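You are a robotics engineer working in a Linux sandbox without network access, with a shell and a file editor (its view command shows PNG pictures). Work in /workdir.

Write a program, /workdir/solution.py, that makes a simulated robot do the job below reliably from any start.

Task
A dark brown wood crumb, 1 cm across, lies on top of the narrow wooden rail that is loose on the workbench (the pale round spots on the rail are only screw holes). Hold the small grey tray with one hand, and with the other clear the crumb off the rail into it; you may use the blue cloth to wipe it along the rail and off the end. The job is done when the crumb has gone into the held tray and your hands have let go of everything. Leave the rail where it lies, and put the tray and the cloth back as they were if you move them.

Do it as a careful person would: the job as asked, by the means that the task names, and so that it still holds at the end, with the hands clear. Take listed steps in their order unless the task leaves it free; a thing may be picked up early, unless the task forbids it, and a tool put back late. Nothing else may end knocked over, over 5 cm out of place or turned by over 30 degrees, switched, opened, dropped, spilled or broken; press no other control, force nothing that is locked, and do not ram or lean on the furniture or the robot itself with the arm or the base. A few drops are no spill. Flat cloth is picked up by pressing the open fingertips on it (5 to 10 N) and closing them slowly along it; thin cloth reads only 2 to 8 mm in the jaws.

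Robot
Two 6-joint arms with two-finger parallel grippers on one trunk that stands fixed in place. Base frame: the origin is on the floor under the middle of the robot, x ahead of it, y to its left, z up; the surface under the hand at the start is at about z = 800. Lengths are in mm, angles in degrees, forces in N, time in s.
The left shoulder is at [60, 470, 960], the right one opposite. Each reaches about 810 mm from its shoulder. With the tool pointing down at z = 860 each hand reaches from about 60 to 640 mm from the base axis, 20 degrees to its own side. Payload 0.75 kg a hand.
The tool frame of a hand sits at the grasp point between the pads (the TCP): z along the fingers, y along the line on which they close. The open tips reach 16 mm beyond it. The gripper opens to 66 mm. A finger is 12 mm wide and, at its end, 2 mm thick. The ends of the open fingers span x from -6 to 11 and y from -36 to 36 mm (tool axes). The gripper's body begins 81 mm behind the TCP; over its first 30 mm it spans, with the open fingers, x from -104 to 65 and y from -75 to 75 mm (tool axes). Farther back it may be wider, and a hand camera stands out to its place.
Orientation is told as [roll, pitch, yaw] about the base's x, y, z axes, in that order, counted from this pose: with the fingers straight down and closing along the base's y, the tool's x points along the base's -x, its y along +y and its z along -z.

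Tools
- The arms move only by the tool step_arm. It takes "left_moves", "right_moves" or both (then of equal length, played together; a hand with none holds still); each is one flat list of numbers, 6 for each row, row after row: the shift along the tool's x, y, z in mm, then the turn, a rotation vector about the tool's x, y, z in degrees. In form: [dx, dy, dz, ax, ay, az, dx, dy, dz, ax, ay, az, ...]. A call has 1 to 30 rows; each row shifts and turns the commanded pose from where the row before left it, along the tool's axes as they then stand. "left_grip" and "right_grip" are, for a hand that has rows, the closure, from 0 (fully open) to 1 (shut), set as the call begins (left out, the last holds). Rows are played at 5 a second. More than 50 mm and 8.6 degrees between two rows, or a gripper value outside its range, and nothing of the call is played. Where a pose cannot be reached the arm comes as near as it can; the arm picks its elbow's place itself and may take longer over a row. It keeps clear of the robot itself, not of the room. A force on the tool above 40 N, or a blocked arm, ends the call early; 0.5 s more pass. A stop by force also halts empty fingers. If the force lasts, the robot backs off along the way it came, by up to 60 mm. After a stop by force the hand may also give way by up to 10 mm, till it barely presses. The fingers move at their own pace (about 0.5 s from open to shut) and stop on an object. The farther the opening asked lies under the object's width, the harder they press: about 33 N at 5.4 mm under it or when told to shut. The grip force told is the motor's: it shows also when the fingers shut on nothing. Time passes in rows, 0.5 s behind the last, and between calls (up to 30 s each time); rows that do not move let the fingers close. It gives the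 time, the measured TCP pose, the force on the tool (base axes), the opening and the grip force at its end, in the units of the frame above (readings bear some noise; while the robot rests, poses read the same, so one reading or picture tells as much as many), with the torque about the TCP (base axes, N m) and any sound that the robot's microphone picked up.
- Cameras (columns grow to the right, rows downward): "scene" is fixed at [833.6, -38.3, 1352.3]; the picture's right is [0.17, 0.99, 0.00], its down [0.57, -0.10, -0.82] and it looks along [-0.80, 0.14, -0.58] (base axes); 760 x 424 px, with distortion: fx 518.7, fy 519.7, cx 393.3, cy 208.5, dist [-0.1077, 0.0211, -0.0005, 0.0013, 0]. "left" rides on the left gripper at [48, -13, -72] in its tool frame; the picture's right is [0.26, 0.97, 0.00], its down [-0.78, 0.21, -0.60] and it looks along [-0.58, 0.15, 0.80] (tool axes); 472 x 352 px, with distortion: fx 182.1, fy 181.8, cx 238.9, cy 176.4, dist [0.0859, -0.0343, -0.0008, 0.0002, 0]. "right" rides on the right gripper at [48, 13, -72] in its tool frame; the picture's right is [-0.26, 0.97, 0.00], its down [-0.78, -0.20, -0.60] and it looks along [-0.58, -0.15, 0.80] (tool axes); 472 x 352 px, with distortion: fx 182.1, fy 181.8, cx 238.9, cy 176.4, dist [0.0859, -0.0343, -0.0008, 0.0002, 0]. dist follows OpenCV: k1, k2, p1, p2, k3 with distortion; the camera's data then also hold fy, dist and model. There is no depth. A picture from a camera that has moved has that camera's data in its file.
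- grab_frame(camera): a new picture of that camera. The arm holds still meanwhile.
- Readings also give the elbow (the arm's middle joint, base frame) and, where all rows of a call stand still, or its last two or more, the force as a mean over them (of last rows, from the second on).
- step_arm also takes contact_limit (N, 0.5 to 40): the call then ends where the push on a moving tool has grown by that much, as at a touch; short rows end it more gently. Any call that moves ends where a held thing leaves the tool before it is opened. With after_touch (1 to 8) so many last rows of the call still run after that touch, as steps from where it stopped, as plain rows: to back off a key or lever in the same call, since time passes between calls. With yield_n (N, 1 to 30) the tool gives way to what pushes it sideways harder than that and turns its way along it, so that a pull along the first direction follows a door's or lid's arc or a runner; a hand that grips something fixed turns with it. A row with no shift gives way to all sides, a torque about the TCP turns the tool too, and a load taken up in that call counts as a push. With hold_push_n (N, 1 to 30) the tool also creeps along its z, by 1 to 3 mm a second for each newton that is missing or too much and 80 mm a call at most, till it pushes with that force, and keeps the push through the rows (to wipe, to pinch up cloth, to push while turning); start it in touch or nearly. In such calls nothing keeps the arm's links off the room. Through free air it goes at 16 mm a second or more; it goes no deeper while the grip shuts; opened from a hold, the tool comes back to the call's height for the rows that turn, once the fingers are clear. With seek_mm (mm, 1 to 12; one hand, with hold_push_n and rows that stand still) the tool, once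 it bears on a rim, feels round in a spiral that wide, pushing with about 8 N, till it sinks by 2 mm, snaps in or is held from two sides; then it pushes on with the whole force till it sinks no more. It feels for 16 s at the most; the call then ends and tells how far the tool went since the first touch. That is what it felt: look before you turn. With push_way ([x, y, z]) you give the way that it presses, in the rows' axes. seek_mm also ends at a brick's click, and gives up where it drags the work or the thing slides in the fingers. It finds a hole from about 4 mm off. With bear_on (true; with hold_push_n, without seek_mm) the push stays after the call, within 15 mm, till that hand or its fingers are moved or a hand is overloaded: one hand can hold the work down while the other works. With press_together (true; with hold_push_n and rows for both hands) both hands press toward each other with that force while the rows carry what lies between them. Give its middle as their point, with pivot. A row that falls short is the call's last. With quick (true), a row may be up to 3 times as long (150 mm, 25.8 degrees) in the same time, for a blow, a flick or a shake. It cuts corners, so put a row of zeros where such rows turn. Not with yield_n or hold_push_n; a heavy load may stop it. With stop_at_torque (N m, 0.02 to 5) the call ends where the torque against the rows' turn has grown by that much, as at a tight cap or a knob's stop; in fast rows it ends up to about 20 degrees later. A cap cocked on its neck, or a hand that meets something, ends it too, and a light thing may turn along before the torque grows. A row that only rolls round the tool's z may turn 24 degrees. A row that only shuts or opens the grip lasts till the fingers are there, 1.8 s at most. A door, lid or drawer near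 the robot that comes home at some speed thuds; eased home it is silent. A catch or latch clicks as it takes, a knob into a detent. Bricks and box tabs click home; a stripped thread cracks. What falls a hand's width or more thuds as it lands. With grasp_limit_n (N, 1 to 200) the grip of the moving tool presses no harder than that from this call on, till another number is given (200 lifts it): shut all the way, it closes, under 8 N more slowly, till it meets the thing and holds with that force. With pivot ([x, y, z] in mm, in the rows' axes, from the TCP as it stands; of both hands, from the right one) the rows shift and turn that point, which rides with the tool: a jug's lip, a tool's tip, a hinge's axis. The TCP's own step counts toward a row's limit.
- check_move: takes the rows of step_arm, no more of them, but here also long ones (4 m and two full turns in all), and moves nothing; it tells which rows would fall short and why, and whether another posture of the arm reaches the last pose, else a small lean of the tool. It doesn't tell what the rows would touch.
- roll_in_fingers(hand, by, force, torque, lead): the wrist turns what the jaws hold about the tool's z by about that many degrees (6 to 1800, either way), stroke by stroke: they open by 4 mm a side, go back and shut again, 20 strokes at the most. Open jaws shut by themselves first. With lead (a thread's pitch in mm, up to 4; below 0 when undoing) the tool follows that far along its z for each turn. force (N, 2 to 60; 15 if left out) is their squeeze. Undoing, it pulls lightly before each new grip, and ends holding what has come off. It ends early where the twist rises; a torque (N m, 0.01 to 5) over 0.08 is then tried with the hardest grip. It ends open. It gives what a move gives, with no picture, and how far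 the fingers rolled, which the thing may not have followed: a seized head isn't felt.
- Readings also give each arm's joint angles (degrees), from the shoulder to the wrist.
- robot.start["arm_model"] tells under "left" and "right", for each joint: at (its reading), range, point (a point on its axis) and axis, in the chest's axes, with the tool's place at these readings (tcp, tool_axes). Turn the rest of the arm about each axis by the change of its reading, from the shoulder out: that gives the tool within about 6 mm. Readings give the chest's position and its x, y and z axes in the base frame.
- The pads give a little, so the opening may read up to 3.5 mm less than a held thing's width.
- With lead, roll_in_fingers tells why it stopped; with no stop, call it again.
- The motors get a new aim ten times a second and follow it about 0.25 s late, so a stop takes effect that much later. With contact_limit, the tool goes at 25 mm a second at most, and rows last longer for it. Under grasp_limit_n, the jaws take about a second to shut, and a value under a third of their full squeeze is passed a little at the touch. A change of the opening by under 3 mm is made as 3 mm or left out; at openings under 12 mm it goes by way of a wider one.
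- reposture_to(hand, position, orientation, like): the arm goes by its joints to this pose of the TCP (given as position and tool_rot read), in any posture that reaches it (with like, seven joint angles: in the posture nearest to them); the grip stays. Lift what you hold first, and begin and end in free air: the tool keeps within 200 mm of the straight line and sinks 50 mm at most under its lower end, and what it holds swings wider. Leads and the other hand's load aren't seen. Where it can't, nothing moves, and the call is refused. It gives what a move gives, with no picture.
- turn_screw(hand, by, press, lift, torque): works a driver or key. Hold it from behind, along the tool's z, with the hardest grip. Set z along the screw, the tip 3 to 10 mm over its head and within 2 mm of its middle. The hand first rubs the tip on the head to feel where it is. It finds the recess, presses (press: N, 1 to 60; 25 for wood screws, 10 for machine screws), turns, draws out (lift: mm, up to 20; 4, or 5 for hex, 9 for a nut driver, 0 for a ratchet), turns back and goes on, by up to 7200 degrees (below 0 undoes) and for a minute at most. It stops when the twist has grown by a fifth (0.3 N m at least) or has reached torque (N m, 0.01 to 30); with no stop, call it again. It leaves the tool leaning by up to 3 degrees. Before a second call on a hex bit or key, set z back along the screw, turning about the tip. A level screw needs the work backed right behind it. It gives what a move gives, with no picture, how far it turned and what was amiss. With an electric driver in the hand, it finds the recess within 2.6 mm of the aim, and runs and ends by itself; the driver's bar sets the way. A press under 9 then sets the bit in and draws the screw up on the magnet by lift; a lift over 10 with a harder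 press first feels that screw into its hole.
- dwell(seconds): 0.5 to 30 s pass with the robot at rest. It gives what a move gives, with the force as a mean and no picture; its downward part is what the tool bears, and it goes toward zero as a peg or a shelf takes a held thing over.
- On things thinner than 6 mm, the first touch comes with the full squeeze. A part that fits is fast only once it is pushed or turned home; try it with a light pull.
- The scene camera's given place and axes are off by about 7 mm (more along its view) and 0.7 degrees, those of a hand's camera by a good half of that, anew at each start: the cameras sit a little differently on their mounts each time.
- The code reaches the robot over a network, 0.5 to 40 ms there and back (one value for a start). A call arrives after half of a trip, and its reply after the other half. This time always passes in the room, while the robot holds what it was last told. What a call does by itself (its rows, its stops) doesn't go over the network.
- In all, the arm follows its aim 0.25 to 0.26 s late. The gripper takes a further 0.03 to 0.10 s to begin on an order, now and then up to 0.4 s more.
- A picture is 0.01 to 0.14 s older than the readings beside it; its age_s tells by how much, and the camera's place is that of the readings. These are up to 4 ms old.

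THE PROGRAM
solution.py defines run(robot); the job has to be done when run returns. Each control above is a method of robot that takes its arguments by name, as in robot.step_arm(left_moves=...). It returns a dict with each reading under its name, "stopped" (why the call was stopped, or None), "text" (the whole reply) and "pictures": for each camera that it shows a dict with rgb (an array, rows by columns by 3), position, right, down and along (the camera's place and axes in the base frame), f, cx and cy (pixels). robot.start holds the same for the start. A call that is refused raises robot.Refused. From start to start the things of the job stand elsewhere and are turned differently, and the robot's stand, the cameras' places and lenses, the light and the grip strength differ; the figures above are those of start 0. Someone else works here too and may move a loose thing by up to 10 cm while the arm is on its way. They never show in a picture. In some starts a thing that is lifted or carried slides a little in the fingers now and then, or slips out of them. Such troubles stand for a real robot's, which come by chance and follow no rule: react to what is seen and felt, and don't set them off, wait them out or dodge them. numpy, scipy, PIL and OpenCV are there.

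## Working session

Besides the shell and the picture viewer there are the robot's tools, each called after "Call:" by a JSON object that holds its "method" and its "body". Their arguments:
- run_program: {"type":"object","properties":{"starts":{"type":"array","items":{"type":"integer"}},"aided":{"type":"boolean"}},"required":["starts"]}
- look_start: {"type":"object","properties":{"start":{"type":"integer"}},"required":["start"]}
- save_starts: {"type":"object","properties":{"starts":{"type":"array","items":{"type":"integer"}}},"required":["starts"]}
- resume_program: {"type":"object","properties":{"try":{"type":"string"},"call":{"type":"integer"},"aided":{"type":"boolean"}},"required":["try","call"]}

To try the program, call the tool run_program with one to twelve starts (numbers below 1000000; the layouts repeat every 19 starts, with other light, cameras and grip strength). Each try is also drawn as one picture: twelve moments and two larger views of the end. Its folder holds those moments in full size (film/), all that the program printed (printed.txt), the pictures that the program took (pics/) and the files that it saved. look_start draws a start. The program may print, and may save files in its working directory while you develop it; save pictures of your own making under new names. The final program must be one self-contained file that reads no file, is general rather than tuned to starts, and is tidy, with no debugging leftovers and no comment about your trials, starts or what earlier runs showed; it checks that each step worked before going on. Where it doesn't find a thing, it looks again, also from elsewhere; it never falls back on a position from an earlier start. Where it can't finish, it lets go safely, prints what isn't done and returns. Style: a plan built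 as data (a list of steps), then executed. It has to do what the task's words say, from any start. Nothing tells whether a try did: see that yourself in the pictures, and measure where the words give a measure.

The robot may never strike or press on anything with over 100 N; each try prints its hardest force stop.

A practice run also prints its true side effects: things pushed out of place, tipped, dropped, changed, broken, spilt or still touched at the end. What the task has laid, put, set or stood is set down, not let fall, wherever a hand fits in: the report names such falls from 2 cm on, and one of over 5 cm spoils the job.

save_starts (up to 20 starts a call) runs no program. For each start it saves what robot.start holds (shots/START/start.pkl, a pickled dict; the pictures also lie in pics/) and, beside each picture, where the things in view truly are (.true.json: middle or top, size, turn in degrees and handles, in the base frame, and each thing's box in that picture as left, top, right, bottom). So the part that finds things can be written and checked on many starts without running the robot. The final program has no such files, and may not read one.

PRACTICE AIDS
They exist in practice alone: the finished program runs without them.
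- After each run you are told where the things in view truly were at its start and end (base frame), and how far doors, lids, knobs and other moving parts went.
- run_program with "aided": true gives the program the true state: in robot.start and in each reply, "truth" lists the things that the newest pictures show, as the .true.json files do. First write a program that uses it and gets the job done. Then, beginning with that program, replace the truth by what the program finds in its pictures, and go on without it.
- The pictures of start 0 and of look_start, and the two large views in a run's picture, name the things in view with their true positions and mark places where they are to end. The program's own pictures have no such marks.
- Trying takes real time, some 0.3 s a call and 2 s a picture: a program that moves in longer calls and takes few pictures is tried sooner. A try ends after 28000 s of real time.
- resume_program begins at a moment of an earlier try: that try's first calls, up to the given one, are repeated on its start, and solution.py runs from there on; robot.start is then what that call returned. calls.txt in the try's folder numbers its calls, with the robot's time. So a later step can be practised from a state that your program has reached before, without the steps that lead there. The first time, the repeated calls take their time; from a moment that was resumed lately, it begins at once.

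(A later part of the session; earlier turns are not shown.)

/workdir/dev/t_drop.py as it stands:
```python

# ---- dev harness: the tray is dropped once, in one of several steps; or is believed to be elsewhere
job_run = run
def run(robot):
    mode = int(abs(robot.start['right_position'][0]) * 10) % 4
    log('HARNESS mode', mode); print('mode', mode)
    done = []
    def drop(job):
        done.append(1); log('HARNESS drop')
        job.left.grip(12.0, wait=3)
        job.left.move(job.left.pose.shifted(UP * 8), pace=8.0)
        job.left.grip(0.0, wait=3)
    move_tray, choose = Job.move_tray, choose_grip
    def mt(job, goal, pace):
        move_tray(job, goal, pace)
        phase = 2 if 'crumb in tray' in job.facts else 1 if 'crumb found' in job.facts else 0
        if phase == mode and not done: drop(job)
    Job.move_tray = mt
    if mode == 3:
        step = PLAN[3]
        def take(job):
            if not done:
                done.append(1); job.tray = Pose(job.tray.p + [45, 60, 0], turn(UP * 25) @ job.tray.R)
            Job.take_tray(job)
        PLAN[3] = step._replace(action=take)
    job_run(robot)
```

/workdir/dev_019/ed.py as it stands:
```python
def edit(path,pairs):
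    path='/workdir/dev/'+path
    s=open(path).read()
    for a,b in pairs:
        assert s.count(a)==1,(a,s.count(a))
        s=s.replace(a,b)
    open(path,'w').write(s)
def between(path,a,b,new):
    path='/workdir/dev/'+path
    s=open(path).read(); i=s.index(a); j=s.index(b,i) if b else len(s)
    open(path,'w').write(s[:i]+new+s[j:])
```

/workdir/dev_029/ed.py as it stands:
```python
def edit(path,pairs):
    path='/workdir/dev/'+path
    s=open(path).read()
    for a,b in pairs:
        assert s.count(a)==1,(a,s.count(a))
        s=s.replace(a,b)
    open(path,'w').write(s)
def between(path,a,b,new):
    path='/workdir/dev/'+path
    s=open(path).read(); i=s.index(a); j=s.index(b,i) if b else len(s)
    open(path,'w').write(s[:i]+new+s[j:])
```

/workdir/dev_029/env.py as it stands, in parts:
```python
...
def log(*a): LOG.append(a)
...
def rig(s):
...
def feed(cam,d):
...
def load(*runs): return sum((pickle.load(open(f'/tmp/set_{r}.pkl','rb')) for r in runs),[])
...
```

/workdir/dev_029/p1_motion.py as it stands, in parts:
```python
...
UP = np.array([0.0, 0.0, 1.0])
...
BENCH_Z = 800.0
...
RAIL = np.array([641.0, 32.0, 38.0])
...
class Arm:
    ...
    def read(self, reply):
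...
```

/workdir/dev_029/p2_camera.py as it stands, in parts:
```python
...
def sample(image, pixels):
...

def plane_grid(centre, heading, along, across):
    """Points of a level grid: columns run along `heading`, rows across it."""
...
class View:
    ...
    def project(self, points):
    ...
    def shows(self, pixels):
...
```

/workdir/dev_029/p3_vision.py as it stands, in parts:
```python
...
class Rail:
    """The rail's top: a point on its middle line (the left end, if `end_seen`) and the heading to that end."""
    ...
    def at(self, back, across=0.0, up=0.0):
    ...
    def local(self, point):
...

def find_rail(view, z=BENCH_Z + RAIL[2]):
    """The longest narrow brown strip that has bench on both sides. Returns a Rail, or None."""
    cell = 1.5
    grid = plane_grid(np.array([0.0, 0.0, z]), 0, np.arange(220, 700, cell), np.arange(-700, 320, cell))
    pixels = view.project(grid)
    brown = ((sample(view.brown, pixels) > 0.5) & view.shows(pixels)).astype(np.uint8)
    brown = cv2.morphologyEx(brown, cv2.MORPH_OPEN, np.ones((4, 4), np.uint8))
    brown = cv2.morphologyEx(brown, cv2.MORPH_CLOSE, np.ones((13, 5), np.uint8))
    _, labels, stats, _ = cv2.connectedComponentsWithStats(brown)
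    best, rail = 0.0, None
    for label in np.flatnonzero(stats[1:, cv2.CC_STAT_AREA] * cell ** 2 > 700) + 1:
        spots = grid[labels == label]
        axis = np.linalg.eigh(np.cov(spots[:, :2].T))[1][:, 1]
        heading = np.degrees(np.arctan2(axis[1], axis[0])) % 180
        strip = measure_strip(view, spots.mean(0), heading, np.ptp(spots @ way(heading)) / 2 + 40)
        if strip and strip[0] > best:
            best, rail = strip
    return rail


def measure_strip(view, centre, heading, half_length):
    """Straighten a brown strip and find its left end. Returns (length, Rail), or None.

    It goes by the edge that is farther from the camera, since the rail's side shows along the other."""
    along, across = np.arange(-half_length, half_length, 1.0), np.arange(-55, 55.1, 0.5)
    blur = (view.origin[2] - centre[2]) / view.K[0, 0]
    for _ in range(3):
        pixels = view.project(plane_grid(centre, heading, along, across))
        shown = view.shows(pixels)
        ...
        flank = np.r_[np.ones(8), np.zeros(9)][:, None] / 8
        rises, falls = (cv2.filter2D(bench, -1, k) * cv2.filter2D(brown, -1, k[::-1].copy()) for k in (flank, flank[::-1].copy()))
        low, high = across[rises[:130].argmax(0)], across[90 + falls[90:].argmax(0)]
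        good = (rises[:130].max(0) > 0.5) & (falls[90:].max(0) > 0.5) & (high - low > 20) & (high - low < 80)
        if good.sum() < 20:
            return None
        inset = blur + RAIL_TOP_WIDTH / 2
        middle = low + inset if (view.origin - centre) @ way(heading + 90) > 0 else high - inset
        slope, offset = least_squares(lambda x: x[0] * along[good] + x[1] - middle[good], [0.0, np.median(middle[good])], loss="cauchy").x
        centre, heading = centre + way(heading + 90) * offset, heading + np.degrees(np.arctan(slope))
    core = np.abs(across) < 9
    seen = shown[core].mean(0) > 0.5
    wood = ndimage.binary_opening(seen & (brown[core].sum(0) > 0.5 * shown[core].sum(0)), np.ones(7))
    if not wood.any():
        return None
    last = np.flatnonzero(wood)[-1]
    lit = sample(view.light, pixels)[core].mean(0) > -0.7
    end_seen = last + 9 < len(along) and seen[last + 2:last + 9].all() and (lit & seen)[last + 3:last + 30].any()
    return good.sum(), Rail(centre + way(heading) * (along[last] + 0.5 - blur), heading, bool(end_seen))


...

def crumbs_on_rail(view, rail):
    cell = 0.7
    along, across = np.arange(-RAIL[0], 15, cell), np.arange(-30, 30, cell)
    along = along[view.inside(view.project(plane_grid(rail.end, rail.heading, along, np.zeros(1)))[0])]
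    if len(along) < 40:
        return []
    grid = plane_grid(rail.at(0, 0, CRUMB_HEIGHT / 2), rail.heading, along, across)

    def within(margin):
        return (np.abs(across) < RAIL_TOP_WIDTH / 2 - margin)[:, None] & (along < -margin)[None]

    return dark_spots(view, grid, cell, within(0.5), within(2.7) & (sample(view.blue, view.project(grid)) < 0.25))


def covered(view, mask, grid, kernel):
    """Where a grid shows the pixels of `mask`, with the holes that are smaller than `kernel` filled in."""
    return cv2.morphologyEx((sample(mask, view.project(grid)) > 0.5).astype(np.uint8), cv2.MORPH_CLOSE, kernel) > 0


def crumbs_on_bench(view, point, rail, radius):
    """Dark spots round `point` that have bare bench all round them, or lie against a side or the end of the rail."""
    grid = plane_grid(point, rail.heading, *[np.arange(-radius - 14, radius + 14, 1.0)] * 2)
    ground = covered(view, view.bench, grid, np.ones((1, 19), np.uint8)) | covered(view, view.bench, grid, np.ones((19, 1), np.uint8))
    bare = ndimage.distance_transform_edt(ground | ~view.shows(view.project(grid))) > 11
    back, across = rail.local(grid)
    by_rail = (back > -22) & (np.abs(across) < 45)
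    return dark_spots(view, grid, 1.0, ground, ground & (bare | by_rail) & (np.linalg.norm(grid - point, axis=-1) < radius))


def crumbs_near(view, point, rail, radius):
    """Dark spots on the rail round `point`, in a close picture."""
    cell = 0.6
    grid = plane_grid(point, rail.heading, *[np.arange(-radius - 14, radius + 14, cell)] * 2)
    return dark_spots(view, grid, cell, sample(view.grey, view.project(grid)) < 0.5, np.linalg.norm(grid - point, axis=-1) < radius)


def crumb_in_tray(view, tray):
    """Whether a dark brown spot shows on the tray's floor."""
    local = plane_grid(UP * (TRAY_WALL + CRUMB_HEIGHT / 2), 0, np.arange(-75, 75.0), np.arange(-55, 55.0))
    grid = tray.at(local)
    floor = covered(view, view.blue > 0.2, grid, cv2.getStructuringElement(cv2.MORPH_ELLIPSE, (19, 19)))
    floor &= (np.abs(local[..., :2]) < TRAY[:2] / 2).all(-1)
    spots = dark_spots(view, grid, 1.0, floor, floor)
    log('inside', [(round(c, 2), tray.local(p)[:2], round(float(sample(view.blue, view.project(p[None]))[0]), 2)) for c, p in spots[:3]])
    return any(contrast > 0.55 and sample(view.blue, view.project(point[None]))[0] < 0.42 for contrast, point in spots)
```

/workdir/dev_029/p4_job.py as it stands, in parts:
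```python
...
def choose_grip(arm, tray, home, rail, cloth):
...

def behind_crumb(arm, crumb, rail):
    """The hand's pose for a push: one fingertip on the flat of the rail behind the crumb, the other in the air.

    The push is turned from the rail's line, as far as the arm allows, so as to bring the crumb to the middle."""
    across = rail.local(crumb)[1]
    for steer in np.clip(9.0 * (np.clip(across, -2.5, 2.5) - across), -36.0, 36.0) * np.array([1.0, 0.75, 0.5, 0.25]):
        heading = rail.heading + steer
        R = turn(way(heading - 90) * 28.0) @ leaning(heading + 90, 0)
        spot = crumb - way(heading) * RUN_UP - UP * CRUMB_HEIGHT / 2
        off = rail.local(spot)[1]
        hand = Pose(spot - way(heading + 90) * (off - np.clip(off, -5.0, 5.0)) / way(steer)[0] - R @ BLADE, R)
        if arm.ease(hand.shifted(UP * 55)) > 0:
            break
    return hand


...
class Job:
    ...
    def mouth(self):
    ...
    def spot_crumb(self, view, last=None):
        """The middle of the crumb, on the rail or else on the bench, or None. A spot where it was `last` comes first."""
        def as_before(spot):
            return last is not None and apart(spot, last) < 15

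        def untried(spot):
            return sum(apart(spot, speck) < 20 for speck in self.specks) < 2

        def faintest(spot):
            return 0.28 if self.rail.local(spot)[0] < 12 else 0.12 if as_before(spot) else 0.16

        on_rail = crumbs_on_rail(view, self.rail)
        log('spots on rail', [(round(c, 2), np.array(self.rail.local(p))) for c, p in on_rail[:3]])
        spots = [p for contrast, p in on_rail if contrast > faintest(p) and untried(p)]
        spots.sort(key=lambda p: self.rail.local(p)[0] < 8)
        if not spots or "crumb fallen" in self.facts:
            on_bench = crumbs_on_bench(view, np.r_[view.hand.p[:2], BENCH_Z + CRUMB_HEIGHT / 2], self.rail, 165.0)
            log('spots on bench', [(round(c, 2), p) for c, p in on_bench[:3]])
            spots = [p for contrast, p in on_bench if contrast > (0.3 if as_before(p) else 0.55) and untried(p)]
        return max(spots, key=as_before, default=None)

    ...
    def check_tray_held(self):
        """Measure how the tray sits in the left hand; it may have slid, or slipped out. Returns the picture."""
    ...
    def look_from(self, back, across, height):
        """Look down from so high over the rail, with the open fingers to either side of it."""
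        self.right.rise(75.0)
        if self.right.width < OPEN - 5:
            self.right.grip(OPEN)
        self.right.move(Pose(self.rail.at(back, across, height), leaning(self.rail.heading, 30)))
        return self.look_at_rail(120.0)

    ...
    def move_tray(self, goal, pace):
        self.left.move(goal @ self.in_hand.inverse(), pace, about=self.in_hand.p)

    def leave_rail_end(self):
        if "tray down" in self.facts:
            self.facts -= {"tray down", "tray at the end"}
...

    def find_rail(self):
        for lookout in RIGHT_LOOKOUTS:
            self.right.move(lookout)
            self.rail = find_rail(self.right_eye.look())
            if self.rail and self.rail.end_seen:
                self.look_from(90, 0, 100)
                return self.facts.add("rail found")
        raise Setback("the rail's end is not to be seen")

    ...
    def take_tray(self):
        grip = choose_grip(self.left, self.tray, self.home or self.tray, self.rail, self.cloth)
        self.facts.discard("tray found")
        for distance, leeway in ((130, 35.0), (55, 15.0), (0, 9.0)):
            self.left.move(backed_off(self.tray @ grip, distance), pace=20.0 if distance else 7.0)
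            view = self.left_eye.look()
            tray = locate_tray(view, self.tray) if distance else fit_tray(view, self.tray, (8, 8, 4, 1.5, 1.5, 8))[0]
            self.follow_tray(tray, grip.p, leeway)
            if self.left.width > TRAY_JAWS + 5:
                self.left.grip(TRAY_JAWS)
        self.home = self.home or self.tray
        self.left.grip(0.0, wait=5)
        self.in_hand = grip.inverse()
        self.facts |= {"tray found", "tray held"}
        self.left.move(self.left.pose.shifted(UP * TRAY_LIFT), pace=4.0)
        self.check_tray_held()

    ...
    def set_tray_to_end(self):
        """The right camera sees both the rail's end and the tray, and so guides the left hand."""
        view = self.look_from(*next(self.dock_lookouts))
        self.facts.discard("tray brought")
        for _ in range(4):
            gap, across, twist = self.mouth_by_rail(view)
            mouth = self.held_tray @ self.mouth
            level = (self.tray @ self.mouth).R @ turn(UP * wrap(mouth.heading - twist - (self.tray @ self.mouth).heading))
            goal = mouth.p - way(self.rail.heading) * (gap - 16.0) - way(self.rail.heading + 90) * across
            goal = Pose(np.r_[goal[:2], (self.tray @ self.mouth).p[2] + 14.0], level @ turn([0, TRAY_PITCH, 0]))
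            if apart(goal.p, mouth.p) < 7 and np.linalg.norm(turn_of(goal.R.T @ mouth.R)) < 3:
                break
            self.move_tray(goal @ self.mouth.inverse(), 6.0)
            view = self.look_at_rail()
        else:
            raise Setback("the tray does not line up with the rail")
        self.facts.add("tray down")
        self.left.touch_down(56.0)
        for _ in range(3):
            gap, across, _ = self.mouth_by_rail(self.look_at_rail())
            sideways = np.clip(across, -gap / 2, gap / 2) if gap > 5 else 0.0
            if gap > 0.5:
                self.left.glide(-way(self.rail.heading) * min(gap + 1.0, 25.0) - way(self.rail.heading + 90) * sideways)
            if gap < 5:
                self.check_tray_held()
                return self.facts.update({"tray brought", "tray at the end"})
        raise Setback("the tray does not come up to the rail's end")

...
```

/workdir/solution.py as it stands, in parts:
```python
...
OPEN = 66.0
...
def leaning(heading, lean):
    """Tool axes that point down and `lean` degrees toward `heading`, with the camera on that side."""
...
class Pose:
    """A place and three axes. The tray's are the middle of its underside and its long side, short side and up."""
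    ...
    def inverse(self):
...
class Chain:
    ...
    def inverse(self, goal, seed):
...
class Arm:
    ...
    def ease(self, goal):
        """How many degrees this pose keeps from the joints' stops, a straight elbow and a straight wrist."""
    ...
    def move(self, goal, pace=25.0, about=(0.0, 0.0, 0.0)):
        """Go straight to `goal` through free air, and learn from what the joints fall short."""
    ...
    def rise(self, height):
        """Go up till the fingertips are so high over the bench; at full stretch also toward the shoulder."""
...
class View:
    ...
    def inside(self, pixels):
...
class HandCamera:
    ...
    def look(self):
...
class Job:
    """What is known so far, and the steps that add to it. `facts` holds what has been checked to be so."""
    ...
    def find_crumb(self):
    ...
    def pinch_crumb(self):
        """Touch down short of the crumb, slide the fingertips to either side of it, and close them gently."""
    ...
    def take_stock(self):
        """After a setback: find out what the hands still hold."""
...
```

```bash
cd /workdir; cp dev/p3_vision.py /tmp/p3_old.py; python3 - <<'E'
exec(open('/workdir/dev/ed.py').read())
between('p3_vision.py','def find_rail(view','def measure_strip','''def covered(view, mask, grid, kernel):
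    """Where a grid shows the pixels of `mask`, with the holes that are smaller than `kernel` filled in."""
    return cv2.morphologyEx((sample(mask, view.project(grid)) > 0.5).astype(np.uint8), cv2.MORPH_CLOSE, kernel) > 0


def amid_bench(view, grid, gap):
    """Where a grid shows the bench, or something less than `gap` cells wide with the bench on both sides."""
    return covered(view, view.bench, grid, np.ones((1, gap), np.uint8)) | covered(view, view.bench, grid, np.ones((gap, 1), np.uint8))


def find_rail(view):
    """The longest narrow brown strip that has bench on both sides. Returns a Rail, or None."""
    cell = 1.5
    grid = plane_grid(UP * (BENCH_Z + RAIL[2]), 0, np.arange(160, 760, cell), np.arange(-700, 320, cell))
    pixels = view.project(grid)
    brown = ((sample(view.brown, pixels) > 0.5) & view.shows(pixels) & (np.abs(grid[..., 0] - 460) < 240)).astype(np.uint8)
    brown = cv2.morphologyEx(brown, cv2.MORPH_OPEN, np.ones((4, 4), np.uint8))
    patches, count = ndimage.label(cv2.morphologyEx(brown, cv2.MORPH_CLOSE, np.ones((13, 5), np.uint8)))
    narrow = amid_bench(view, grid, 59)
    best, rail = 0.0, None
    for label in 1 + np.flatnonzero(np.bincount(patches[narrow], minlength=count + 1)[1:] * cell ** 2 > 500):
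        dx, dy, x, y = cv2.fitLine(grid[(patches == label) & narrow][:, :2].astype(np.float32), cv2.DIST_L1, 0, 0.01, 0.01).ravel()
        line = Rail(np.array([x, y, grid[0, 0, 2]]), np.degrees(np.arctan2(dy, dx)) % 180, False)
        back, across = line.local(grid[patches == label])
        back = np.r_[back[np.abs(across) < 15], 0.0]
        strip = measure_strip(view, line.at((back.min() + back.max()) / 2), line.heading, np.ptp(back) / 2 + 40)
        if strip and strip[0] > best:
            best, rail = strip
    return rail


''')
between('p3_vision.py','''def covered(view, mask, grid, kernel):
    """Where a grid shows the pixels of `mask`, with the holes that are smaller than `kernel` filled in."""
    return cv2.morphologyEx((sample(mask, view.project(grid)) > 0.5).astype(np.uint8), cv2.MORPH_CLOSE, kernel) > 0


def crumbs_on_bench''','(view, point, rail, radius):\n    """Dark spots round `point` that have bare','def crumbs_on_bench')
edit('p3_vision.py',[
('''    ground = covered(view, view.bench, grid, np.ones((1, 19), np.uint8)) | covered(view, view.bench, grid, np.ones((19, 1), np.uint8))
''','''    ground = amid_bench(view, grid, 19)
'''),
('''        slope, offset = least_squares(lambda x: x[0] * along[good] + x[1] - middle[good], [0.0, np.median(middle[good])], loss="cauchy").x
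''','''        fit = least_squares(lambda x: x[0] * along[good] + x[1] - middle[good], [0.0, np.median(middle[good])], loss="cauchy")
        (slope, offset), straight = fit.x, (np.abs(fit.fun) < 3.0).sum()
'''),
('''    if not wood.any():
''','''    if not wood.any() or straight < max(20, good.sum() / 2):
'''),
('return good.sum(), Rail(centre','return straight, Rail(centre')])
E
cat > dev/railtest2.py <<'E'
exec(open('/workdir/dev/env.py').read())
import re
from multiprocessing import Pool
OLD=dict(globals()); exec(open('/tmp/p3_old.py').read(),OLD)
def f(d):
    s=int(d.split('start')[-1]); cam=rig(s if os.path.exists(f'/workdir/shots/{s}') else s%19)['right']; out=[]
    L=open(d+'/log.txt').read().split('\n')
    for i,l in enumerate(L):
        if l.startswith('LOOK') and l.split()[2]=='right':
            k=int(l.split()[1])
            if k==1 or L[i+1].startswith('rail'):
                v=feed(cam,pickle.load(open(f'{d}/v{k:03d}_right.pkl','rb')))
                out.append((d[14:]+'/%d'%k,[r and (r.end[0],r.end[1],r.heading,r.end_seen) for r in (OLD['find_rail'](v),find_rail(v))]))
    return out
D=[d for p in sys.argv[1:] for d in sorted(glob.glob('/workdir/runs/'+p))]
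R=sum(Pool(2).map(f,D),[]); same=0
for n,(a,b) in R:
    if a and b and a[3]==b[3] and abs(a[2]-b[2])<1.5 and (abs(a[0]-b[0])<2 and abs(a[1]-b[1])<2 or not a[3]) or (not a and not b): same+=1; continue
    print(n,*[x and (round(x[0]),round(x[1]),round(x[2],1),x[3]) for x in (a,b)])
print(len(R),'same',same,'none',sum(b is None for n,(a,b) in R), 'wild', [(n,b) for n,(a,b) in R if b and abs(b[2]-90)>8])
E
time timeout 570 python3 dev/railtest2.py '029_*' '030_*' '031_*'
```

```text
030_start108/17 (662, -46, np.float64(83.3), True) (472, 18, np.float64(84.9), True)
031_start117/1 (489, 11, np.float64(54.4), True) (481, 47, np.float64(86.8), True)
239 same 237 none 0 wild []
real	0m33.175s
user	0m58.928s
sys	0m4.621s
```

```bash
cd /workdir; time timeout 570 python3 dev/railtest2.py '015_*' '016_*' '022_*' '023_*' '025_*' '026_*' '028_*' | sed 's/np.float64//g'
```

```text
023_start55/40 (420, -127, (89.0), False) (422, -25, (89.1), True)
023_start55/59 (421, -25, (89.3), False) (421, -25, (89.3), True)
023_start55/80 (420, -125, (89.0), False) (422, -25, (89.1), True)
028_start10/20 (379, -88, (51.1), False) (465, 8, (90.7), False)
550 same 546 none 25 wild [('015_start4/38', ((428.0478155259258), (23.511328602519832), (81.91844824708586), True))]
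real	1m2.885s
user	1m50.106s
sys	0m10.284s
```

```bash
cd /workdir; python3 - <<'E'
exec(open('/workdir/dev/ed.py').read())
edit('p4_job.py',[
('''            self.rail = find_rail(self.right_eye.look())
            if self.rail and self.rail.end_seen:
                self.look_from(90, 0, 100)
                return self.facts.add("rail found")
''','''            self.rail = from_afar = find_rail(self.right_eye.look())
            if from_afar and from_afar.end_seen and self.right.ease(over_rail(from_afar, 90, 0, 100)) > 0:
                self.look_from(90, 0, 100)
                if self.rail is not from_afar:
                    return self.facts.add("rail found")
'''),
('''    def find_rail(self):
''','''    def find_rail(self):
        """Look for the rail's left end from afar, and make sure of it from nearby."""
'''),
('''        """Look down from so high over the rail, with the open fingers to either side of it."""
''',''),
('''        self.right.move(Pose(self.rail.at(back, across, height), leaning(self.rail.heading, 30)))
''','''        self.right.move(over_rail(self.rail, back, across, height))
'''),
('''def behind_crumb(arm''','''def over_rail(rail, back, across, height):
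    """The pose for a look down at the rail, with the open fingers to either side of it."""
    return Pose(rail.at(back, across, height), leaning(rail.heading, 30))


def behind_crumb(arm'''),
('''        grip = choose_grip(self.left, self.tray, self.home or self.tray, self.rail, self.cloth)
        self.facts.discard("tray found")
''','''        self.facts.discard("tray found")
        grip = choose_grip(self.left, self.tray, self.home or self.tray, self.rail, self.cloth)
'''),
('''            self.move_tray(goal @ self.mouth.inverse(), 6.0)
''','''            self.move_tray(goal @ self.mouth.inverse(), 6.0)
            self.check_tray_held()
'''),
('''        self.left.move(goal @ self.in_hand.inverse(), pace, about=self.in_hand.p)
''','''        self.left.move(goal @ self.in_hand.inverse(), pace, about=self.in_hand.p)
        if self.left.width < 0.8:
            self.check_tray_held()
'''),
('''        spots = [p for contrast, p in on_rail if contrast > faintest(p) and untried(p)]
''','''        spots = [p for contrast, p in on_rail if contrast > faintest(p) and untried(p)]
'''),
])
edit('p3_vision.py',[
('''    along = along[view.inside(view.project(plane_grid(rail.end, rail.heading, along, np.zeros(1)))[0])]
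''','''    middle = plane_grid(rail.end, rail.heading, along, np.zeros(1))[0]
    along = along[view.inside(view.project(middle)) & (np.linalg.norm((middle - view.hand.p)[:, :2], axis=1) < 200)]
'''),
('''def crumbs_on_rail(view, rail):
''','''def crumbs_on_rail(view, rail):
    """Dark spots on the stretch of the rail's top that is near enough to be seen well."""
''')])
E
sed -n '/def check_tray_held/,/def check_tray_home/p' dev/p4_job.py; grep -h 'MOUTH' runs/029_*/log.txt | head -0; cat dev/p[0-4]*.py dev/t_drop.py | sed 's/mode = int(.*/mode = 1/' > solution.py
```

```text
    def check_tray_held(self):
        """Measure how the tray sits in the left hand; it may have slid, or slipped out. Returns the picture."""
        view = self.left_eye.look()
        if self.left.width < 0.8:
            self.facts -= TRAY_FACTS
            self.facing += wrap(self.held_tray.heading - self.facing) / 2
            raise Setback("the tray is not in the hand")
        tray = locate_held_tray(view, view.hand @ self.in_hand)
        if tray:
            self.in_hand = view.hand.inverse() @ tray
        grip, self.facing = self.in_hand.inverse(), self.held_tray.heading
        log('in hand', bool(tray), 'width', self.left.width, grip.p, 'lean %.1f' % np.degrees(np.arcsin(grip.R[2, 0])))
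        if grip.p[2] > TRAY[2] - 13.0 or not 15 < np.degrees(np.arcsin(grip.R[2, 0])) < 46:
            self.facts.add("tray slid")
            raise Setback("the tray has slid in the fingers")
        return view

    def check_tray_home(self, view, leeway):
```

Call:
{"method": "run_program", "body": {"starts": [117,115,116,123,130,132], "aided": true}}

```text
start 117: the program ran to its end; ended at 153 s after 135 calls; force stops 0; side effects: none; picture: runs/033_start117/film.png
truly, at the start (base frame, mm): screw tray middle [345.0, 69.0, 816.0], turned 6.0 degrees; bung chip middle [470.0, -30.0, 840.0], turned 90.0 degrees; aft toe rail middle [470.0, -300.0, 819.0], turned 90.0 degrees; microfibre cloth middle [499.0, 401.0, 803.0], its own corners [[686.0, 256.0, 804.0], [643.0, 577.0, 803.0], [323.0, 540.0, 804.0], [365.0, 220.0, 803.0]], 100% lying open; flat pry bar middle [675.0, -131.0, 812.0], turned 90.0 degrees; spare pack release button middle [523.0, -390.0, 825.0], slid to -0.0 (shut 0.0, open 4.0); battery pack middle [580.0, -390.0, 822.0], turned 180.0 degrees; toe rail screw middle [738.0, 293.0, 807.0], turned 90.0 degrees
truly, at the end (base frame, mm): screw tray middle [346.0, 65.0, 816.0], turned 6.0 degrees; bung chip middle [336.0, 36.0, 806.0], turned -173.0 degrees; aft toe rail middle [470.0, -300.0, 819.0], turned 90.0 degrees; flat pry bar middle [675.0, -131.0, 812.0], turned 90.0 degrees; spare pack release button middle [523.0, -390.0, 825.0], slid to -0.0 (shut 0.0, open 4.0); battery pack middle [580.0, -390.0, 822.0], turned 180.0 degrees; microfibre cloth middle [499.0, 401.0, 803.0], its own corners [[686.0, 256.0, 804.0], [643.0, 577.0, 803.0], [323.0, 540.0, 804.0], [365.0, 220.0, 803.0]], 100%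 lying open; forward toe rail middle [738.0, -352.0, 819.0], turned 90.0 degrees; battery charger middle [610.0, -535.0, 824.0], turned 90.0 degrees
truly, parts that move: spare pack release button slides from 0 (shut) to 4 (open) mm: -0 at the start, -0 to -0 on the way, -0 at the end
mode 1
Setback (hold the tray against the rail's end): the tray is not in the hand
Done: the crumb is in the tray, and the tray is back in its place.

start 115: the program ran to its end; ended at 146 s after 137 calls; force stops 0; side effects: none; picture: runs/033_start115/film.png
truly, at the start (base frame, mm): screw tray middle [410.0, 134.0, 816.0], turned 152.0 degrees; microfibre cloth middle [449.0, 401.0, 803.0], its own corners [[636.0, 256.0, 804.0], [593.0, 577.0, 803.0], [273.0, 540.0, 804.0], [315.0, 220.0, 803.0]], 100% lying open; aft toe rail middle [420.0, -300.0, 819.0], turned 90.0 degrees; flat pry bar middle [625.0, -131.0, 812.0], turned 90.0 degrees; spare pack release button middle [473.0, -390.0, 825.0], slid to -0.0 (shut 0.0, open 4.0); toe rail screw middle [688.0, 293.0, 807.0], turned 90.0 degrees; battery pack middle [530.0, -390.0, 822.0], turned 180.0 degrees; sanding block middle [755.0, 310.0, 815.0], turned 92.0 degrees; toe rail screw middle [688.0, 523.0, 807.0], turned 90.0 degrees
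truly, at the end (base frame, mm): screw tray middle [409.0, 131.0, 816.0], turned 151.0 degrees; bung chip middle [384.0, 106.0, 806.0], turned -136.0 degrees; aft toe rail middle [420.0, -300.0, 819.0], turned 90.0 degrees; microfibre cloth middle [449.0, 401.0, 803.0], its own corners [[636.0, 256.0, 804.0], [593.0, 577.0, 803.0], [273.0, 540.0, 804.0], [315.0, 220.0, 803.0]], 100% lying open; spare pack release button middle [473.0, -390.0, 825.0], slid to -0.0 (shut 0.0, open 4.0); flat pry bar middle [625.0, -131.0, 812.0], turned 90.0 degrees; battery pack middle [530.0, -390.0, 822.0], turned 180.0 degrees; forward toe rail middle [688.0, -352.0, 819.0], turned 90.0 degrees; battery charger middle [560.0, -535.0, 824.0], turned 90.0 degrees
truly, parts that move: spare pack release button slides from 0 (shut) to 4 (open) mm: -0 at the start, -0 to -0 on the way, -0 at the end
mode 1
Setback (hold the tray against the rail's end): the tray is not in the hand
Done: the crumb is in the tray, and the tray is back in its place.

start 116: the program ran to its end; ended at 149 s after 132 calls; force stops 0; side effects: none; picture: runs/033_start116/film.png
truly, at the start (base frame, mm): screw tray middle [526.0, 69.0, 816.0], turned -142.0 degrees; bung chip middle [420.0, -80.0, 840.0], turned 90.0 degrees; aft toe rail middle [420.0, -350.0, 819.0], turned 90.0 degrees; microfibre cloth middle [449.0, 351.0, 803.0], its own corners [[636.0, 206.0, 804.0], [593.0, 527.0, 803.0], [272.0, 490.0, 804.0], [315.0, 170.0, 803.0]], 100% lying open; flat pry bar middle [625.0, -181.0, 812.0], turned 90.0 degrees; spare pack release button middle [473.0, -440.0, 825.0], slid to -0.0 (shut 0.0, open 4.0); toe rail screw middle [688.0, 12.0, 807.0], turned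 90.0 degrees; battery pack middle [530.0, -440.0, 822.0], turned -180.0 degrees
truly, at the end (base frame, mm): screw tray middle [528.0, 69.0, 816.0], turned -143.0 degrees; bung chip middle [543.0, 37.0, 808.0], turned 52.0 degrees; aft toe rail middle [420.0, -349.0, 819.0], turned 90.0 degrees; toe rail screw middle [688.0, 243.0, 807.0], turned 90.0 degrees; toe rail screw middle [688.0, 12.0, 807.0], turned 90.0 degrees; flat pry bar middle [625.0, -181.0, 812.0], turned 90.0 degrees; spare pack release button middle [473.0, -440.0, 825.0], slid to -0.0 (shut 0.0, open 4.0); microfibre cloth middle [449.0, 351.0, 803.0], its own corners [[636.0, 206.0, 804.0], [593.0, 527.0, 803.0], [272.0, 490.0, 804.0], [315.0, 170.0, 803.0]], 100% lying open; long screwdriver middle [745.0, -31.0, 813.0], turned -92.0 degrees; battery pack middle [530.0, -440.0, 822.0], turned -180.0 degrees; sanding block middle [755.0, 260.0, 815.0], turned 92.0 degrees; forward toe rail middle [688.0, -402.0, 819.0], turned 90.0 degrees; battery charger middle [560.0, -585.0, 824.0], turned 90.0 degrees; rubber mallet middle [795.0, -440.0, 825.0], turned 93.0 degrees
truly, parts that move: spare pack release button slides from 0 (shut) to 4 (open) mm: -0 at the start, -0 to -0 on the way, -0 at the end
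mode 1
Setback (hold the tray against the rail's end): the tray is not in the hand
Done: the crumb is in the tray, and the tray is back in its place.

start 123: the program ran to its end; ended at 156 s after 137 calls; force stops 0; side effects: none; picture: runs/033_start123/film.png
truly, at the start (base frame, mm): screw tray middle [364.0, 63.0, 816.0], turned -53.0 degrees; bung chip middle [470.0, -80.0, 840.0], turned 90.0 degrees; microfibre cloth middle [499.0, 351.0, 803.0], its own corners [[686.0, 206.0, 804.0], [643.0, 527.0, 803.0], [322.0, 490.0, 804.0], [365.0, 170.0, 803.0]], 100% lying open; aft toe rail middle [470.0, -350.0, 819.0], turned 90.0 degrees; flat pry bar middle [675.0, -181.0, 812.0], turned 90.0 degrees; toe rail screw middle [738.0, 243.0, 807.0], turned 90.0 degrees
truly, at the end (base frame, mm): screw tray middle [364.0, 62.0, 816.0], turned -53.0 degrees; bung chip middle [337.0, 44.0, 808.0], turned -36.0 degrees; aft toe rail middle [470.0, -350.0, 819.0], turned 90.0 degrees; flat pry bar middle [675.0, -181.0, 812.0], turned 90.0 degrees; spare pack release button middle [523.0, -440.0, 825.0], slid to -0.0 (shut 0.0, open 4.0); battery pack middle [580.0, -440.0, 822.0], turned -180.0 degrees; microfibre cloth middle [499.0, 351.0, 803.0], its own corners [[686.0, 206.0, 804.0], [643.0, 527.0, 803.0], [322.0, 490.0, 804.0], [365.0, 170.0, 803.0]], 100% lying open; forward toe rail middle [738.0, -402.0, 819.0], turned 90.0 degrees; toe rail screw middle [738.0, 12.0, 807.0], turned 90.0 degrees; battery charger middle [610.0, -585.0, 824.0], turned 90.0 degrees; toe rail screw middle [738.0, 243.0, 807.0], turned 90.0 degrees
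truly, parts that move: spare pack release button slides from 0 (shut) to 4 (open) mm: -0 at the start, -0 to -0 on the way, -0 at the end
mode 1
Setback (hold the tray against the rail's end): the tray is not in the hand
Done: the crumb is in the tray, and the tray is back in its place.

start 130: the program ran to its end; ended at 150 s after 143 calls; force stops 0; side effects: none; picture: runs/033_start130/film.png
truly, at the start (base frame, mm): screw tray middle [368.0, 105.0, 816.0], turned -19.0 degrees; bung chip middle [420.0, -30.0, 840.0], turned 90.0 degrees; microfibre cloth middle [449.0, 401.0, 803.0], its own corners [[636.0, 256.0, 804.0], [593.0, 577.0, 803.0], [272.0, 540.0, 804.0], [315.0, 220.0, 803.0]], 100% lying open; aft toe rail middle [420.0, -300.0, 819.0], turned 90.0 degrees; flat pry bar middle [625.0, -131.0, 812.0], turned 90.0 degrees; spare pack release button middle [473.0, -390.0, 825.0], slid to -0.0 (shut 0.0, open 4.0); toe rail screw middle [688.0, 293.0, 807.0], turned 90.0 degrees; battery pack middle [530.0, -390.0, 822.0], turned -180.0 degrees; toe rail screw middle [688.0, 62.0, 807.0], turned 90.0 degrees
truly, at the end (base frame, mm): screw tray middle [365.0, 106.0, 816.0], turned -15.0 degrees; bung chip middle [344.0, 81.0, 806.0], turned 147.0 degrees; aft toe rail middle [420.0, -300.0, 819.0], turned 90.0 degrees; flat pry bar middle [625.0, -131.0, 812.0], turned 90.0 degrees; spare pack release button middle [473.0, -390.0, 825.0], slid to -0.0 (shut 0.0, open 4.0); battery pack middle [530.0, -390.0, 822.0], turned -180.0 degrees; microfibre cloth middle [449.0, 401.0, 803.0], its own corners [[636.0, 256.0, 804.0], [593.0, 577.0, 803.0], [272.0, 540.0, 804.0], [315.0, 220.0, 803.0]], 100% lying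 open; forward toe rail middle [688.0, -352.0, 819.0], turned 90.0 degrees; toe rail screw middle [688.0, 62.0, 807.0], turned 90.0 degrees; rubber mallet middle [795.0, -390.0, 825.0], turned 93.0 degrees; battery charger middle [560.0, -535.0, 824.0], turned 90.0 degrees; long screwdriver middle [745.0, 19.0, 813.0], turned -92.0 degrees
truly, parts that move: spare pack release button slides from 0 (shut) to 4 (open) mm: -0 at the start, -0 to -0 on the way, -0 at the end
mode 1
Setback (hold the tray against the rail's end): the tray is not in the hand
Done: the crumb is in the tray, and the tray is back in its place.

start 132: the program ran to its end; ended at 146 s after 129 calls; force stops 0; side effects: none; picture: runs/033_start132/film.png
truly, at the start (base frame, mm): screw tray middle [365.0, 78.0, 816.0], turned -129.0 degrees; bung chip middle [470.0, -80.0, 840.0], turned 90.0 degrees; microfibre cloth middle [499.0, 351.0, 803.0], its own corners [[686.0, 206.0, 804.0], [643.0, 527.0, 803.0], [323.0, 490.0, 804.0], [365.0, 170.0, 803.0]], 100% lying open; aft toe rail middle [470.0, -350.0, 819.0], turned 90.0 degrees
truly, at the end (base frame, mm): screw tray middle [366.0, 77.0, 816.0], turned -129.0 degrees; bung chip middle [332.0, 40.0, 807.0], turned 6.0 degrees; aft toe rail middle [470.0, -350.0, 819.0], turned 90.0 degrees; flat pry bar middle [675.0, -181.0, 812.0], turned 90.0 degrees; spare pack release button middle [523.0, -440.0, 825.0], slid to -0.0 (shut 0.0, open 4.0); microfibre cloth middle [499.0, 351.0, 803.0], its own corners [[686.0, 206.0, 804.0], [643.0, 527.0, 803.0], [323.0, 490.0, 804.0], [365.0, 170.0, 803.0]], 100% lying open; battery pack middle [580.0, -440.0, 822.0], turned 180.0 degrees; forward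 toe rail middle [738.0, -402.0, 819.0], turned 90.0 degrees; battery charger middle [610.0, -585.0, 824.0], turned 90.0 degrees
truly, parts that move: spare pack release button slides from 0 (shut) to 4 (open) mm: -0 at the start, -0 to -0 on the way, -0 at the end
mode 1
Setback (hold the tray against the rail's end): the tray is not in the hand
Done: the crumb is in the tray, and the tray is back in its place.
```

```bash
cd /workdir
cp -r dev dev_033; cat > dev/t_fall.py <<'E'

# ---- dev harness: tip the crumb off one side of the rail first, then do the job
job_run = run
def run(robot):
    rng = np.random.default_rng(int(abs(robot.start['right_position'][0]) * 10) + SEED)
    job = Job(robot); A = job.right
    job.left.move(Pose([380, 270, 1060], leaning(-90, 30)))
    job.find_rail(); job.in_hand = Pose([0, 0, 300.], np.eye(3)); job.facts.add('tray aside')
    try:
        job.find_crumb(); job.pinch_crumb()
        back, across = rng.uniform(5, 120), SIDE * rng.uniform(13, 17)
        log('PRELUDE', round(back), round(across, 1))
        R = leaning(job.rail.heading + 80, 8)
        A.move(Pose(job.rail.at(back, 0, 24), leaning(job.rail.heading + 30, 8)), pace=10.0)
        A.move(Pose(job.rail.at(back, across, 8) - R @ [3, 0, 0], R), pace=6.0)
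        A.grip(16.0); A.rise(90)
    except Setback as e:
        log('PRELUDE failed', e); job.take_stock()
    A.grip(OPEN)
    job.facts, job.in_hand, job.specks = set(), None, []
    globals()['Job'] = lambda robot: job
    job_run(robot)
SEED = 2
SIDE = -1
E
cat dev/p[0-4]*.py dev/t_fall.py > solution.py
```

```text
(no output)
```

Call:
{"method": "run_program", "body": {"starts": [136,139,142,143,146,133], "aided": true}}

```text
start 136: the program ran to its end; ended at 125 s after 109 calls; force stops 0; side effects: none; picture: runs/034_start136/film.png
truly, at the start (base frame, mm): screw tray middle [345.0, 69.0, 816.0], turned 6.0 degrees; bung chip middle [470.0, -30.0, 840.0], turned 90.0 degrees; aft toe rail middle [470.0, -300.0, 819.0], turned 90.0 degrees; spare pack release button middle [523.0, -390.0, 825.0], slid to -0.0 (shut 0.0, open 4.0); flat pry bar middle [675.0, -131.0, 812.0], turned 90.0 degrees; microfibre cloth middle [499.0, 401.0, 803.0], its own corners [[686.0, 256.0, 804.0], [643.0, 577.0, 803.0], [323.0, 540.0, 804.0], [365.0, 220.0, 803.0]], 100% lying open; battery pack middle [580.0, -390.0, 822.0], turned 180.0 degrees
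truly, at the end (base frame, mm): screw tray middle [342.0, 69.0, 816.0], turned 6.0 degrees; bung chip middle [492.0, -76.0, 803.0], turned 30.0 degrees; aft toe rail middle [470.0, -299.0, 819.0], turned 90.0 degrees; flat pry bar middle [675.0, -131.0, 812.0], turned 90.0 degrees; spare pack release button middle [523.0, -390.0, 825.0], slid to -0.0 (shut 0.0, open 4.0); battery pack middle [580.0, -390.0, 822.0], turned 180.0 degrees; microfibre cloth middle [499.0, 401.0, 803.0], its own corners [[686.0, 256.0, 804.0], [643.0, 577.0, 803.0], [323.0, 540.0, 804.0], [365.0, 220.0, 803.0]], 100% lying open; forward toe rail middle [738.0, -352.0, 819.0], turned 90.0 degrees; battery charger middle [610.0, -535.0, 824.0], turned 90.0 degrees
truly, parts that move: spare pack release button slides from 0 (shut) to 4 (open) mm: -0 at the start, -0 to -0 on the way, -0 at the end
Setback (pick up the fallen crumb): the crumb is not where it was seen
Setback (find the crumb): the right hand does not reach [469. -26. 948.]
Setback (find the crumb): the right hand does not reach [469. -26. 948.]
Setback (find the crumb): the right hand does not reach [469. -26. 948.]
Setback (find the crumb): the right hand does not reach [469. -26. 948.]
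Setback (find the crumb): the right hand does not reach [469. -26. 948.]
Setback (find the crumb): the right hand does not reach [469. -26. 948.]
Setback (find the crumb): the right hand does not reach [469. -26. 948.]
Setback (find the crumb): the right hand does not reach [469. -26. 948.]
Setback (find the crumb): the right hand does not reach [469. -26. 948.]
Setback (find the crumb): the right hand does not reach [469. -26. 948.]
Setback (find the crumb): the right hand does not reach [469. -26. 948.]
Not done: could not find the crumb. The crumb is not in the tray.

start 139: the program ran to its end; ended at 168 s after 161 calls; force stops 0; side effects: none; picture: runs/034_start139/film.png
truly, at the start (base frame, mm): screw tray middle [567.0, 106.0, 816.0], turned -83.0 degrees; bung chip middle [470.0, -30.0, 840.0], turned 90.0 degrees; microfibre cloth middle [499.0, 401.0, 803.0], its own corners [[686.0, 256.0, 804.0], [643.0, 577.0, 803.0], [323.0, 540.0, 804.0], [365.0, 220.0, 803.0]], 100% lying open; aft toe rail middle [470.0, -300.0, 819.0], turned 90.0 degrees
truly, at the end (base frame, mm): screw tray middle [567.0, 103.0, 816.0], turned -83.0 degrees; bung chip middle [568.0, 51.0, 806.0], turned 177.0 degrees; aft toe rail middle [470.0, -296.0, 819.0], turned 89.0 degrees; flat pry bar middle [675.0, -131.0, 812.0], turned 90.0 degrees; toe rail screw middle [738.0, 293.0, 807.0], turned 90.0 degrees; toe rail screw middle [738.0, 62.0, 807.0], turned 90.0 degrees; spare pack release button middle [523.0, -390.0, 825.0], slid to -0.0 (shut 0.0, open 4.0); microfibre cloth middle [499.0, 401.0, 803.0], its own corners [[686.0, 256.0, 804.0], [643.0, 577.0, 803.0], [323.0, 540.0, 804.0], [365.0, 220.0, 803.0]], 100% lying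 open; battery pack middle [580.0, -390.0, 822.0], turned 180.0 degrees; long screwdriver middle [795.0, 19.0, 813.0], turned -92.0 degrees; sanding block middle [805.0, 310.0, 815.0], turned 92.0 degrees; forward toe rail middle [738.0, -352.0, 819.0], turned 90.0 degrees; toe rail screw middle [738.0, 523.0, 807.0], turned 90.0 degrees; battery charger middle [610.0, -535.0, 824.0], turned 90.0 degrees; sponge middle [810.0, 500.0, 816.0]
truly, parts that move: spare pack release button slides from 0 (shut) to 4 (open) mm: -0 at the start, -0 to -0 on the way, -0 at the end
Done: the crumb is in the tray, and the tray is back in its place.

start 142: the program ran to its end; ended at 225 s after 185 calls; force stops 0; side effects: none; picture: runs/034_start142/film.png
truly, at the start (base frame, mm): screw tray middle [364.0, 63.0, 816.0], turned -53.0 degrees; microfibre cloth middle [499.0, 351.0, 803.0], its own corners [[686.0, 206.0, 804.0], [643.0, 527.0, 803.0], [322.0, 490.0, 804.0], [365.0, 170.0, 803.0]], 100% lying open; aft toe rail middle [470.0, -350.0, 819.0], turned 90.0 degrees
truly, at the end (base frame, mm): screw tray middle [366.0, 63.0, 816.0], turned -52.0 degrees; bung chip middle [356.0, 60.0, 806.0], turned -68.0 degrees; aft toe rail middle [470.0, -349.0, 819.0], turned 90.0 degrees; flat pry bar middle [675.0, -181.0, 812.0], turned 90.0 degrees; spare pack release button middle [523.0, -440.0, 825.0], slid to -0.0 (shut 0.0, open 4.0); battery pack middle [580.0, -440.0, 822.0], turned -180.0 degrees; microfibre cloth middle [499.0, 351.0, 803.0], its own corners [[686.0, 206.0, 804.0], [643.0, 527.0, 803.0], [322.0, 490.0, 804.0], [365.0, 170.0, 803.0]], 100% lying open; forward toe rail middle [738.0, -402.0, 819.0],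 turned 90.0 degrees; battery charger middle [610.0, -585.0, 824.0], turned 90.0 degrees; rubber mallet middle [845.0, -440.0, 825.0], turned 93.0 degrees
truly, parts that move: spare pack release button slides from 0 (shut) to 4 (open) mm: -0 at the start, -0 to -0 on the way, -0 at the end
Setback (see that the crumb is still in the tray): the crumb does not show in the tray
Done: the crumb is in the tray, and the tray is back in its place.

start 143: the program ran to its end; ended at 155 s after 133 calls; force stops 4, the hardest at 40 N; side effects: none; picture: runs/034_start143/film.png
truly, at the start (base frame, mm): screw tray middle [504.0, 97.0, 816.0], turned 3.0 degrees; bung chip middle [470.0, -30.0, 840.0], turned 90.0 degrees; aft toe rail middle [470.0, -300.0, 819.0], turned 90.0 degrees; spare pack release button middle [523.0, -390.0, 825.0], slid to -0.0 (shut 0.0, open 4.0); flat pry bar middle [675.0, -131.0, 812.0], turned 90.0 degrees; battery pack middle [580.0, -390.0, 822.0], turned -180.0 degrees
truly, at the end (base frame, mm): screw tray middle [505.0, 95.0, 816.0], turned 2.0 degrees; bung chip middle [487.0, -39.0, 802.0], turned 23.0 degrees; aft toe rail middle [469.0, -299.0, 819.0], turned 91.0 degrees; flat pry bar middle [675.0, -131.0, 812.0], turned 90.0 degrees; spare pack release button middle [523.0, -390.0, 825.0], slid to -0.0 (shut 0.0, open 4.0); battery pack middle [580.0, -390.0, 822.0], turned -180.0 degrees; microfibre cloth middle [499.0, 401.0, 803.0], its own corners [[686.0, 256.0, 804.0], [643.0, 577.0, 803.0], [322.0, 540.0, 804.0], [365.0, 220.0, 803.0]], 100% lying open; forward toe rail middle [738.0, -352.0, 819.0], turned 90.0 degrees; toe rail screw middle [738.0, 62.0, 807.0], turned 90.0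 degrees; long screwdriver middle [795.0, 19.0, 813.0], turned -92.0 degrees; battery charger middle [610.0, -535.0, 824.0], turned 90.0 degrees; rubber mallet middle [845.0, -390.0, 825.0], turned 93.0 degrees
truly, parts that move: spare pack release button slides from 0 (shut) to 4 (open) mm: -0 at the start, -0 to -0 on the way, -0 at the end
Setback (pick up the fallen crumb): the right hand does not reach [517. -24. 814.]
Setback (pick up the fallen crumb): the fingers do not get to the crumb
Setback (pick up the fallen crumb): the fingers do not get to the crumb
Setback (pick up the fallen crumb): the fingers do not get to the crumb
Setback (pick up the fallen crumb): the fingers do not get to the crumb
Setback (pick up the fallen crumb): the fingers do not get to the crumb
Setback (pick up the fallen crumb): the fingers do not get to the crumb
Setback (pick up the fallen crumb): the fingers do not get to the crumb
Setback (pick up the fallen crumb): the fingers do not get to the crumb
Setback (pick up the fallen crumb): the fingers do not get to the crumb
Not done: could not pick up the fallen crumb. The crumb is not in the tray.

start 146: the program ran to its end; ended at 152 s after 145 calls; force stops 0; side effects: none; picture: runs/034_start146/film.png
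truly, at the start (base frame, mm): screw tray middle [565.0, 155.0, 816.0], turned -156.0 degrees; bung chip middle [470.0, -30.0, 840.0], turned 90.0 degrees; microfibre cloth middle [499.0, 401.0, 803.0], its own corners [[686.0, 256.0, 804.0], [643.0, 577.0, 803.0], [323.0, 540.0, 804.0], [365.0, 220.0, 803.0]], 100% lying open; aft toe rail middle [470.0, -300.0, 819.0], turned 90.0 degrees; toe rail screw middle [738.0, 293.0, 807.0], turned 90.0 degrees; toe rail screw middle [738.0, 62.0, 807.0], turned 90.0 degrees
truly, at the end (base frame, mm): screw tray middle [569.0, 152.0, 816.0], turned -156.0 degrees; bung chip middle [567.0, 163.0, 807.0], turned 107.0 degrees; aft toe rail middle [470.0, -301.0, 819.0], turned 90.0 degrees; microfibre cloth middle [499.0, 401.0, 803.0], its own corners [[686.0, 256.0, 804.0], [643.0, 577.0, 803.0], [323.0, 540.0, 804.0], [365.0, 220.0, 803.0]], 100% lying open; flat pry bar middle [675.0, -131.0, 812.0], turned 90.0 degrees; spare pack release button middle [523.0, -390.0, 825.0], slid to -0.0 (shut 0.0, open 4.0); toe rail screw middle [738.0, 62.0, 807.0], turned 90.0 degrees; battery pack middle [580.0, -390.0, 822.0], turned 180.0 degrees; sanding block middle [805.0, 310.0, 815.0], turned 92.0 degrees; forward toe rail middle [738.0, -352.0, 819.0], turned 90.0 degrees; battery charger middle [610.0, -535.0, 824.0], turned 90.0 degrees
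truly, parts that move: spare pack release button slides from 0 (shut) to 4 (open) mm: -0 at the start, -0 to -0 on the way, -0 at the end
Done: the crumb is in the tray, and the tray is back in its place.

start 133: the program ran to its end; ended at 181 s after 167 calls; force stops 0; side effects: none; picture: runs/034_start133/film.png
truly, at the start (base frame, mm): screw tray middle [367.0, 100.0, 816.0], turned -166.0 degrees; bung chip middle [420.0, -30.0, 840.0], turned 90.0 degrees; aft toe rail middle [420.0, -300.0, 819.0], turned 90.0 degrees; flat pry bar middle [625.0, -131.0, 812.0], turned 90.0 degrees; spare pack release button middle [473.0, -390.0, 825.0], slid to -0.0 (shut 0.0, open 4.0); microfibre cloth middle [449.0, 401.0, 803.0], its own corners [[636.0, 256.0, 804.0], [593.0, 577.0, 803.0], [273.0, 540.0, 804.0], [315.0, 220.0, 803.0]], 100% lying open; battery pack middle [530.0, -390.0, 822.0], turned 180.0 degrees
truly, at the end (base frame, mm): screw tray middle [369.0, 96.0, 816.0], turned -165.0 degrees; bung chip middle [379.0, 77.0, 806.0], turned -92.0 degrees; aft toe rail middle [419.0, -299.0, 819.0], turned 90.0 degrees; flat pry bar middle [625.0, -131.0, 812.0], turned 90.0 degrees; spare pack release button middle [473.0, -390.0, 825.0], slid to -0.0 (shut 0.0, open 4.0); microfibre cloth middle [449.0, 401.0, 803.0], its own corners [[636.0, 256.0, 804.0], [593.0, 577.0, 803.0], [273.0, 540.0, 804.0], [315.0, 220.0, 803.0]], 100% lying open; battery pack middle [530.0, -390.0, 822.0], turned 180.0 degrees; forward toe rail middle [688.0, -352.0, 819.0], turned 90.0 degrees; battery charger middle [560.0, -535.0, 824.0], turned 90.0 degrees
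truly, parts that move: spare pack release button slides from 0 (shut) to 4 (open) mm: -0 at the start, -0 to -0 on the way, -0 at the end
Setback (hold the tray against the rail's end): the tray has slid in the fingers
Done: the crumb is in the tray, and the tray is back in its place.
```

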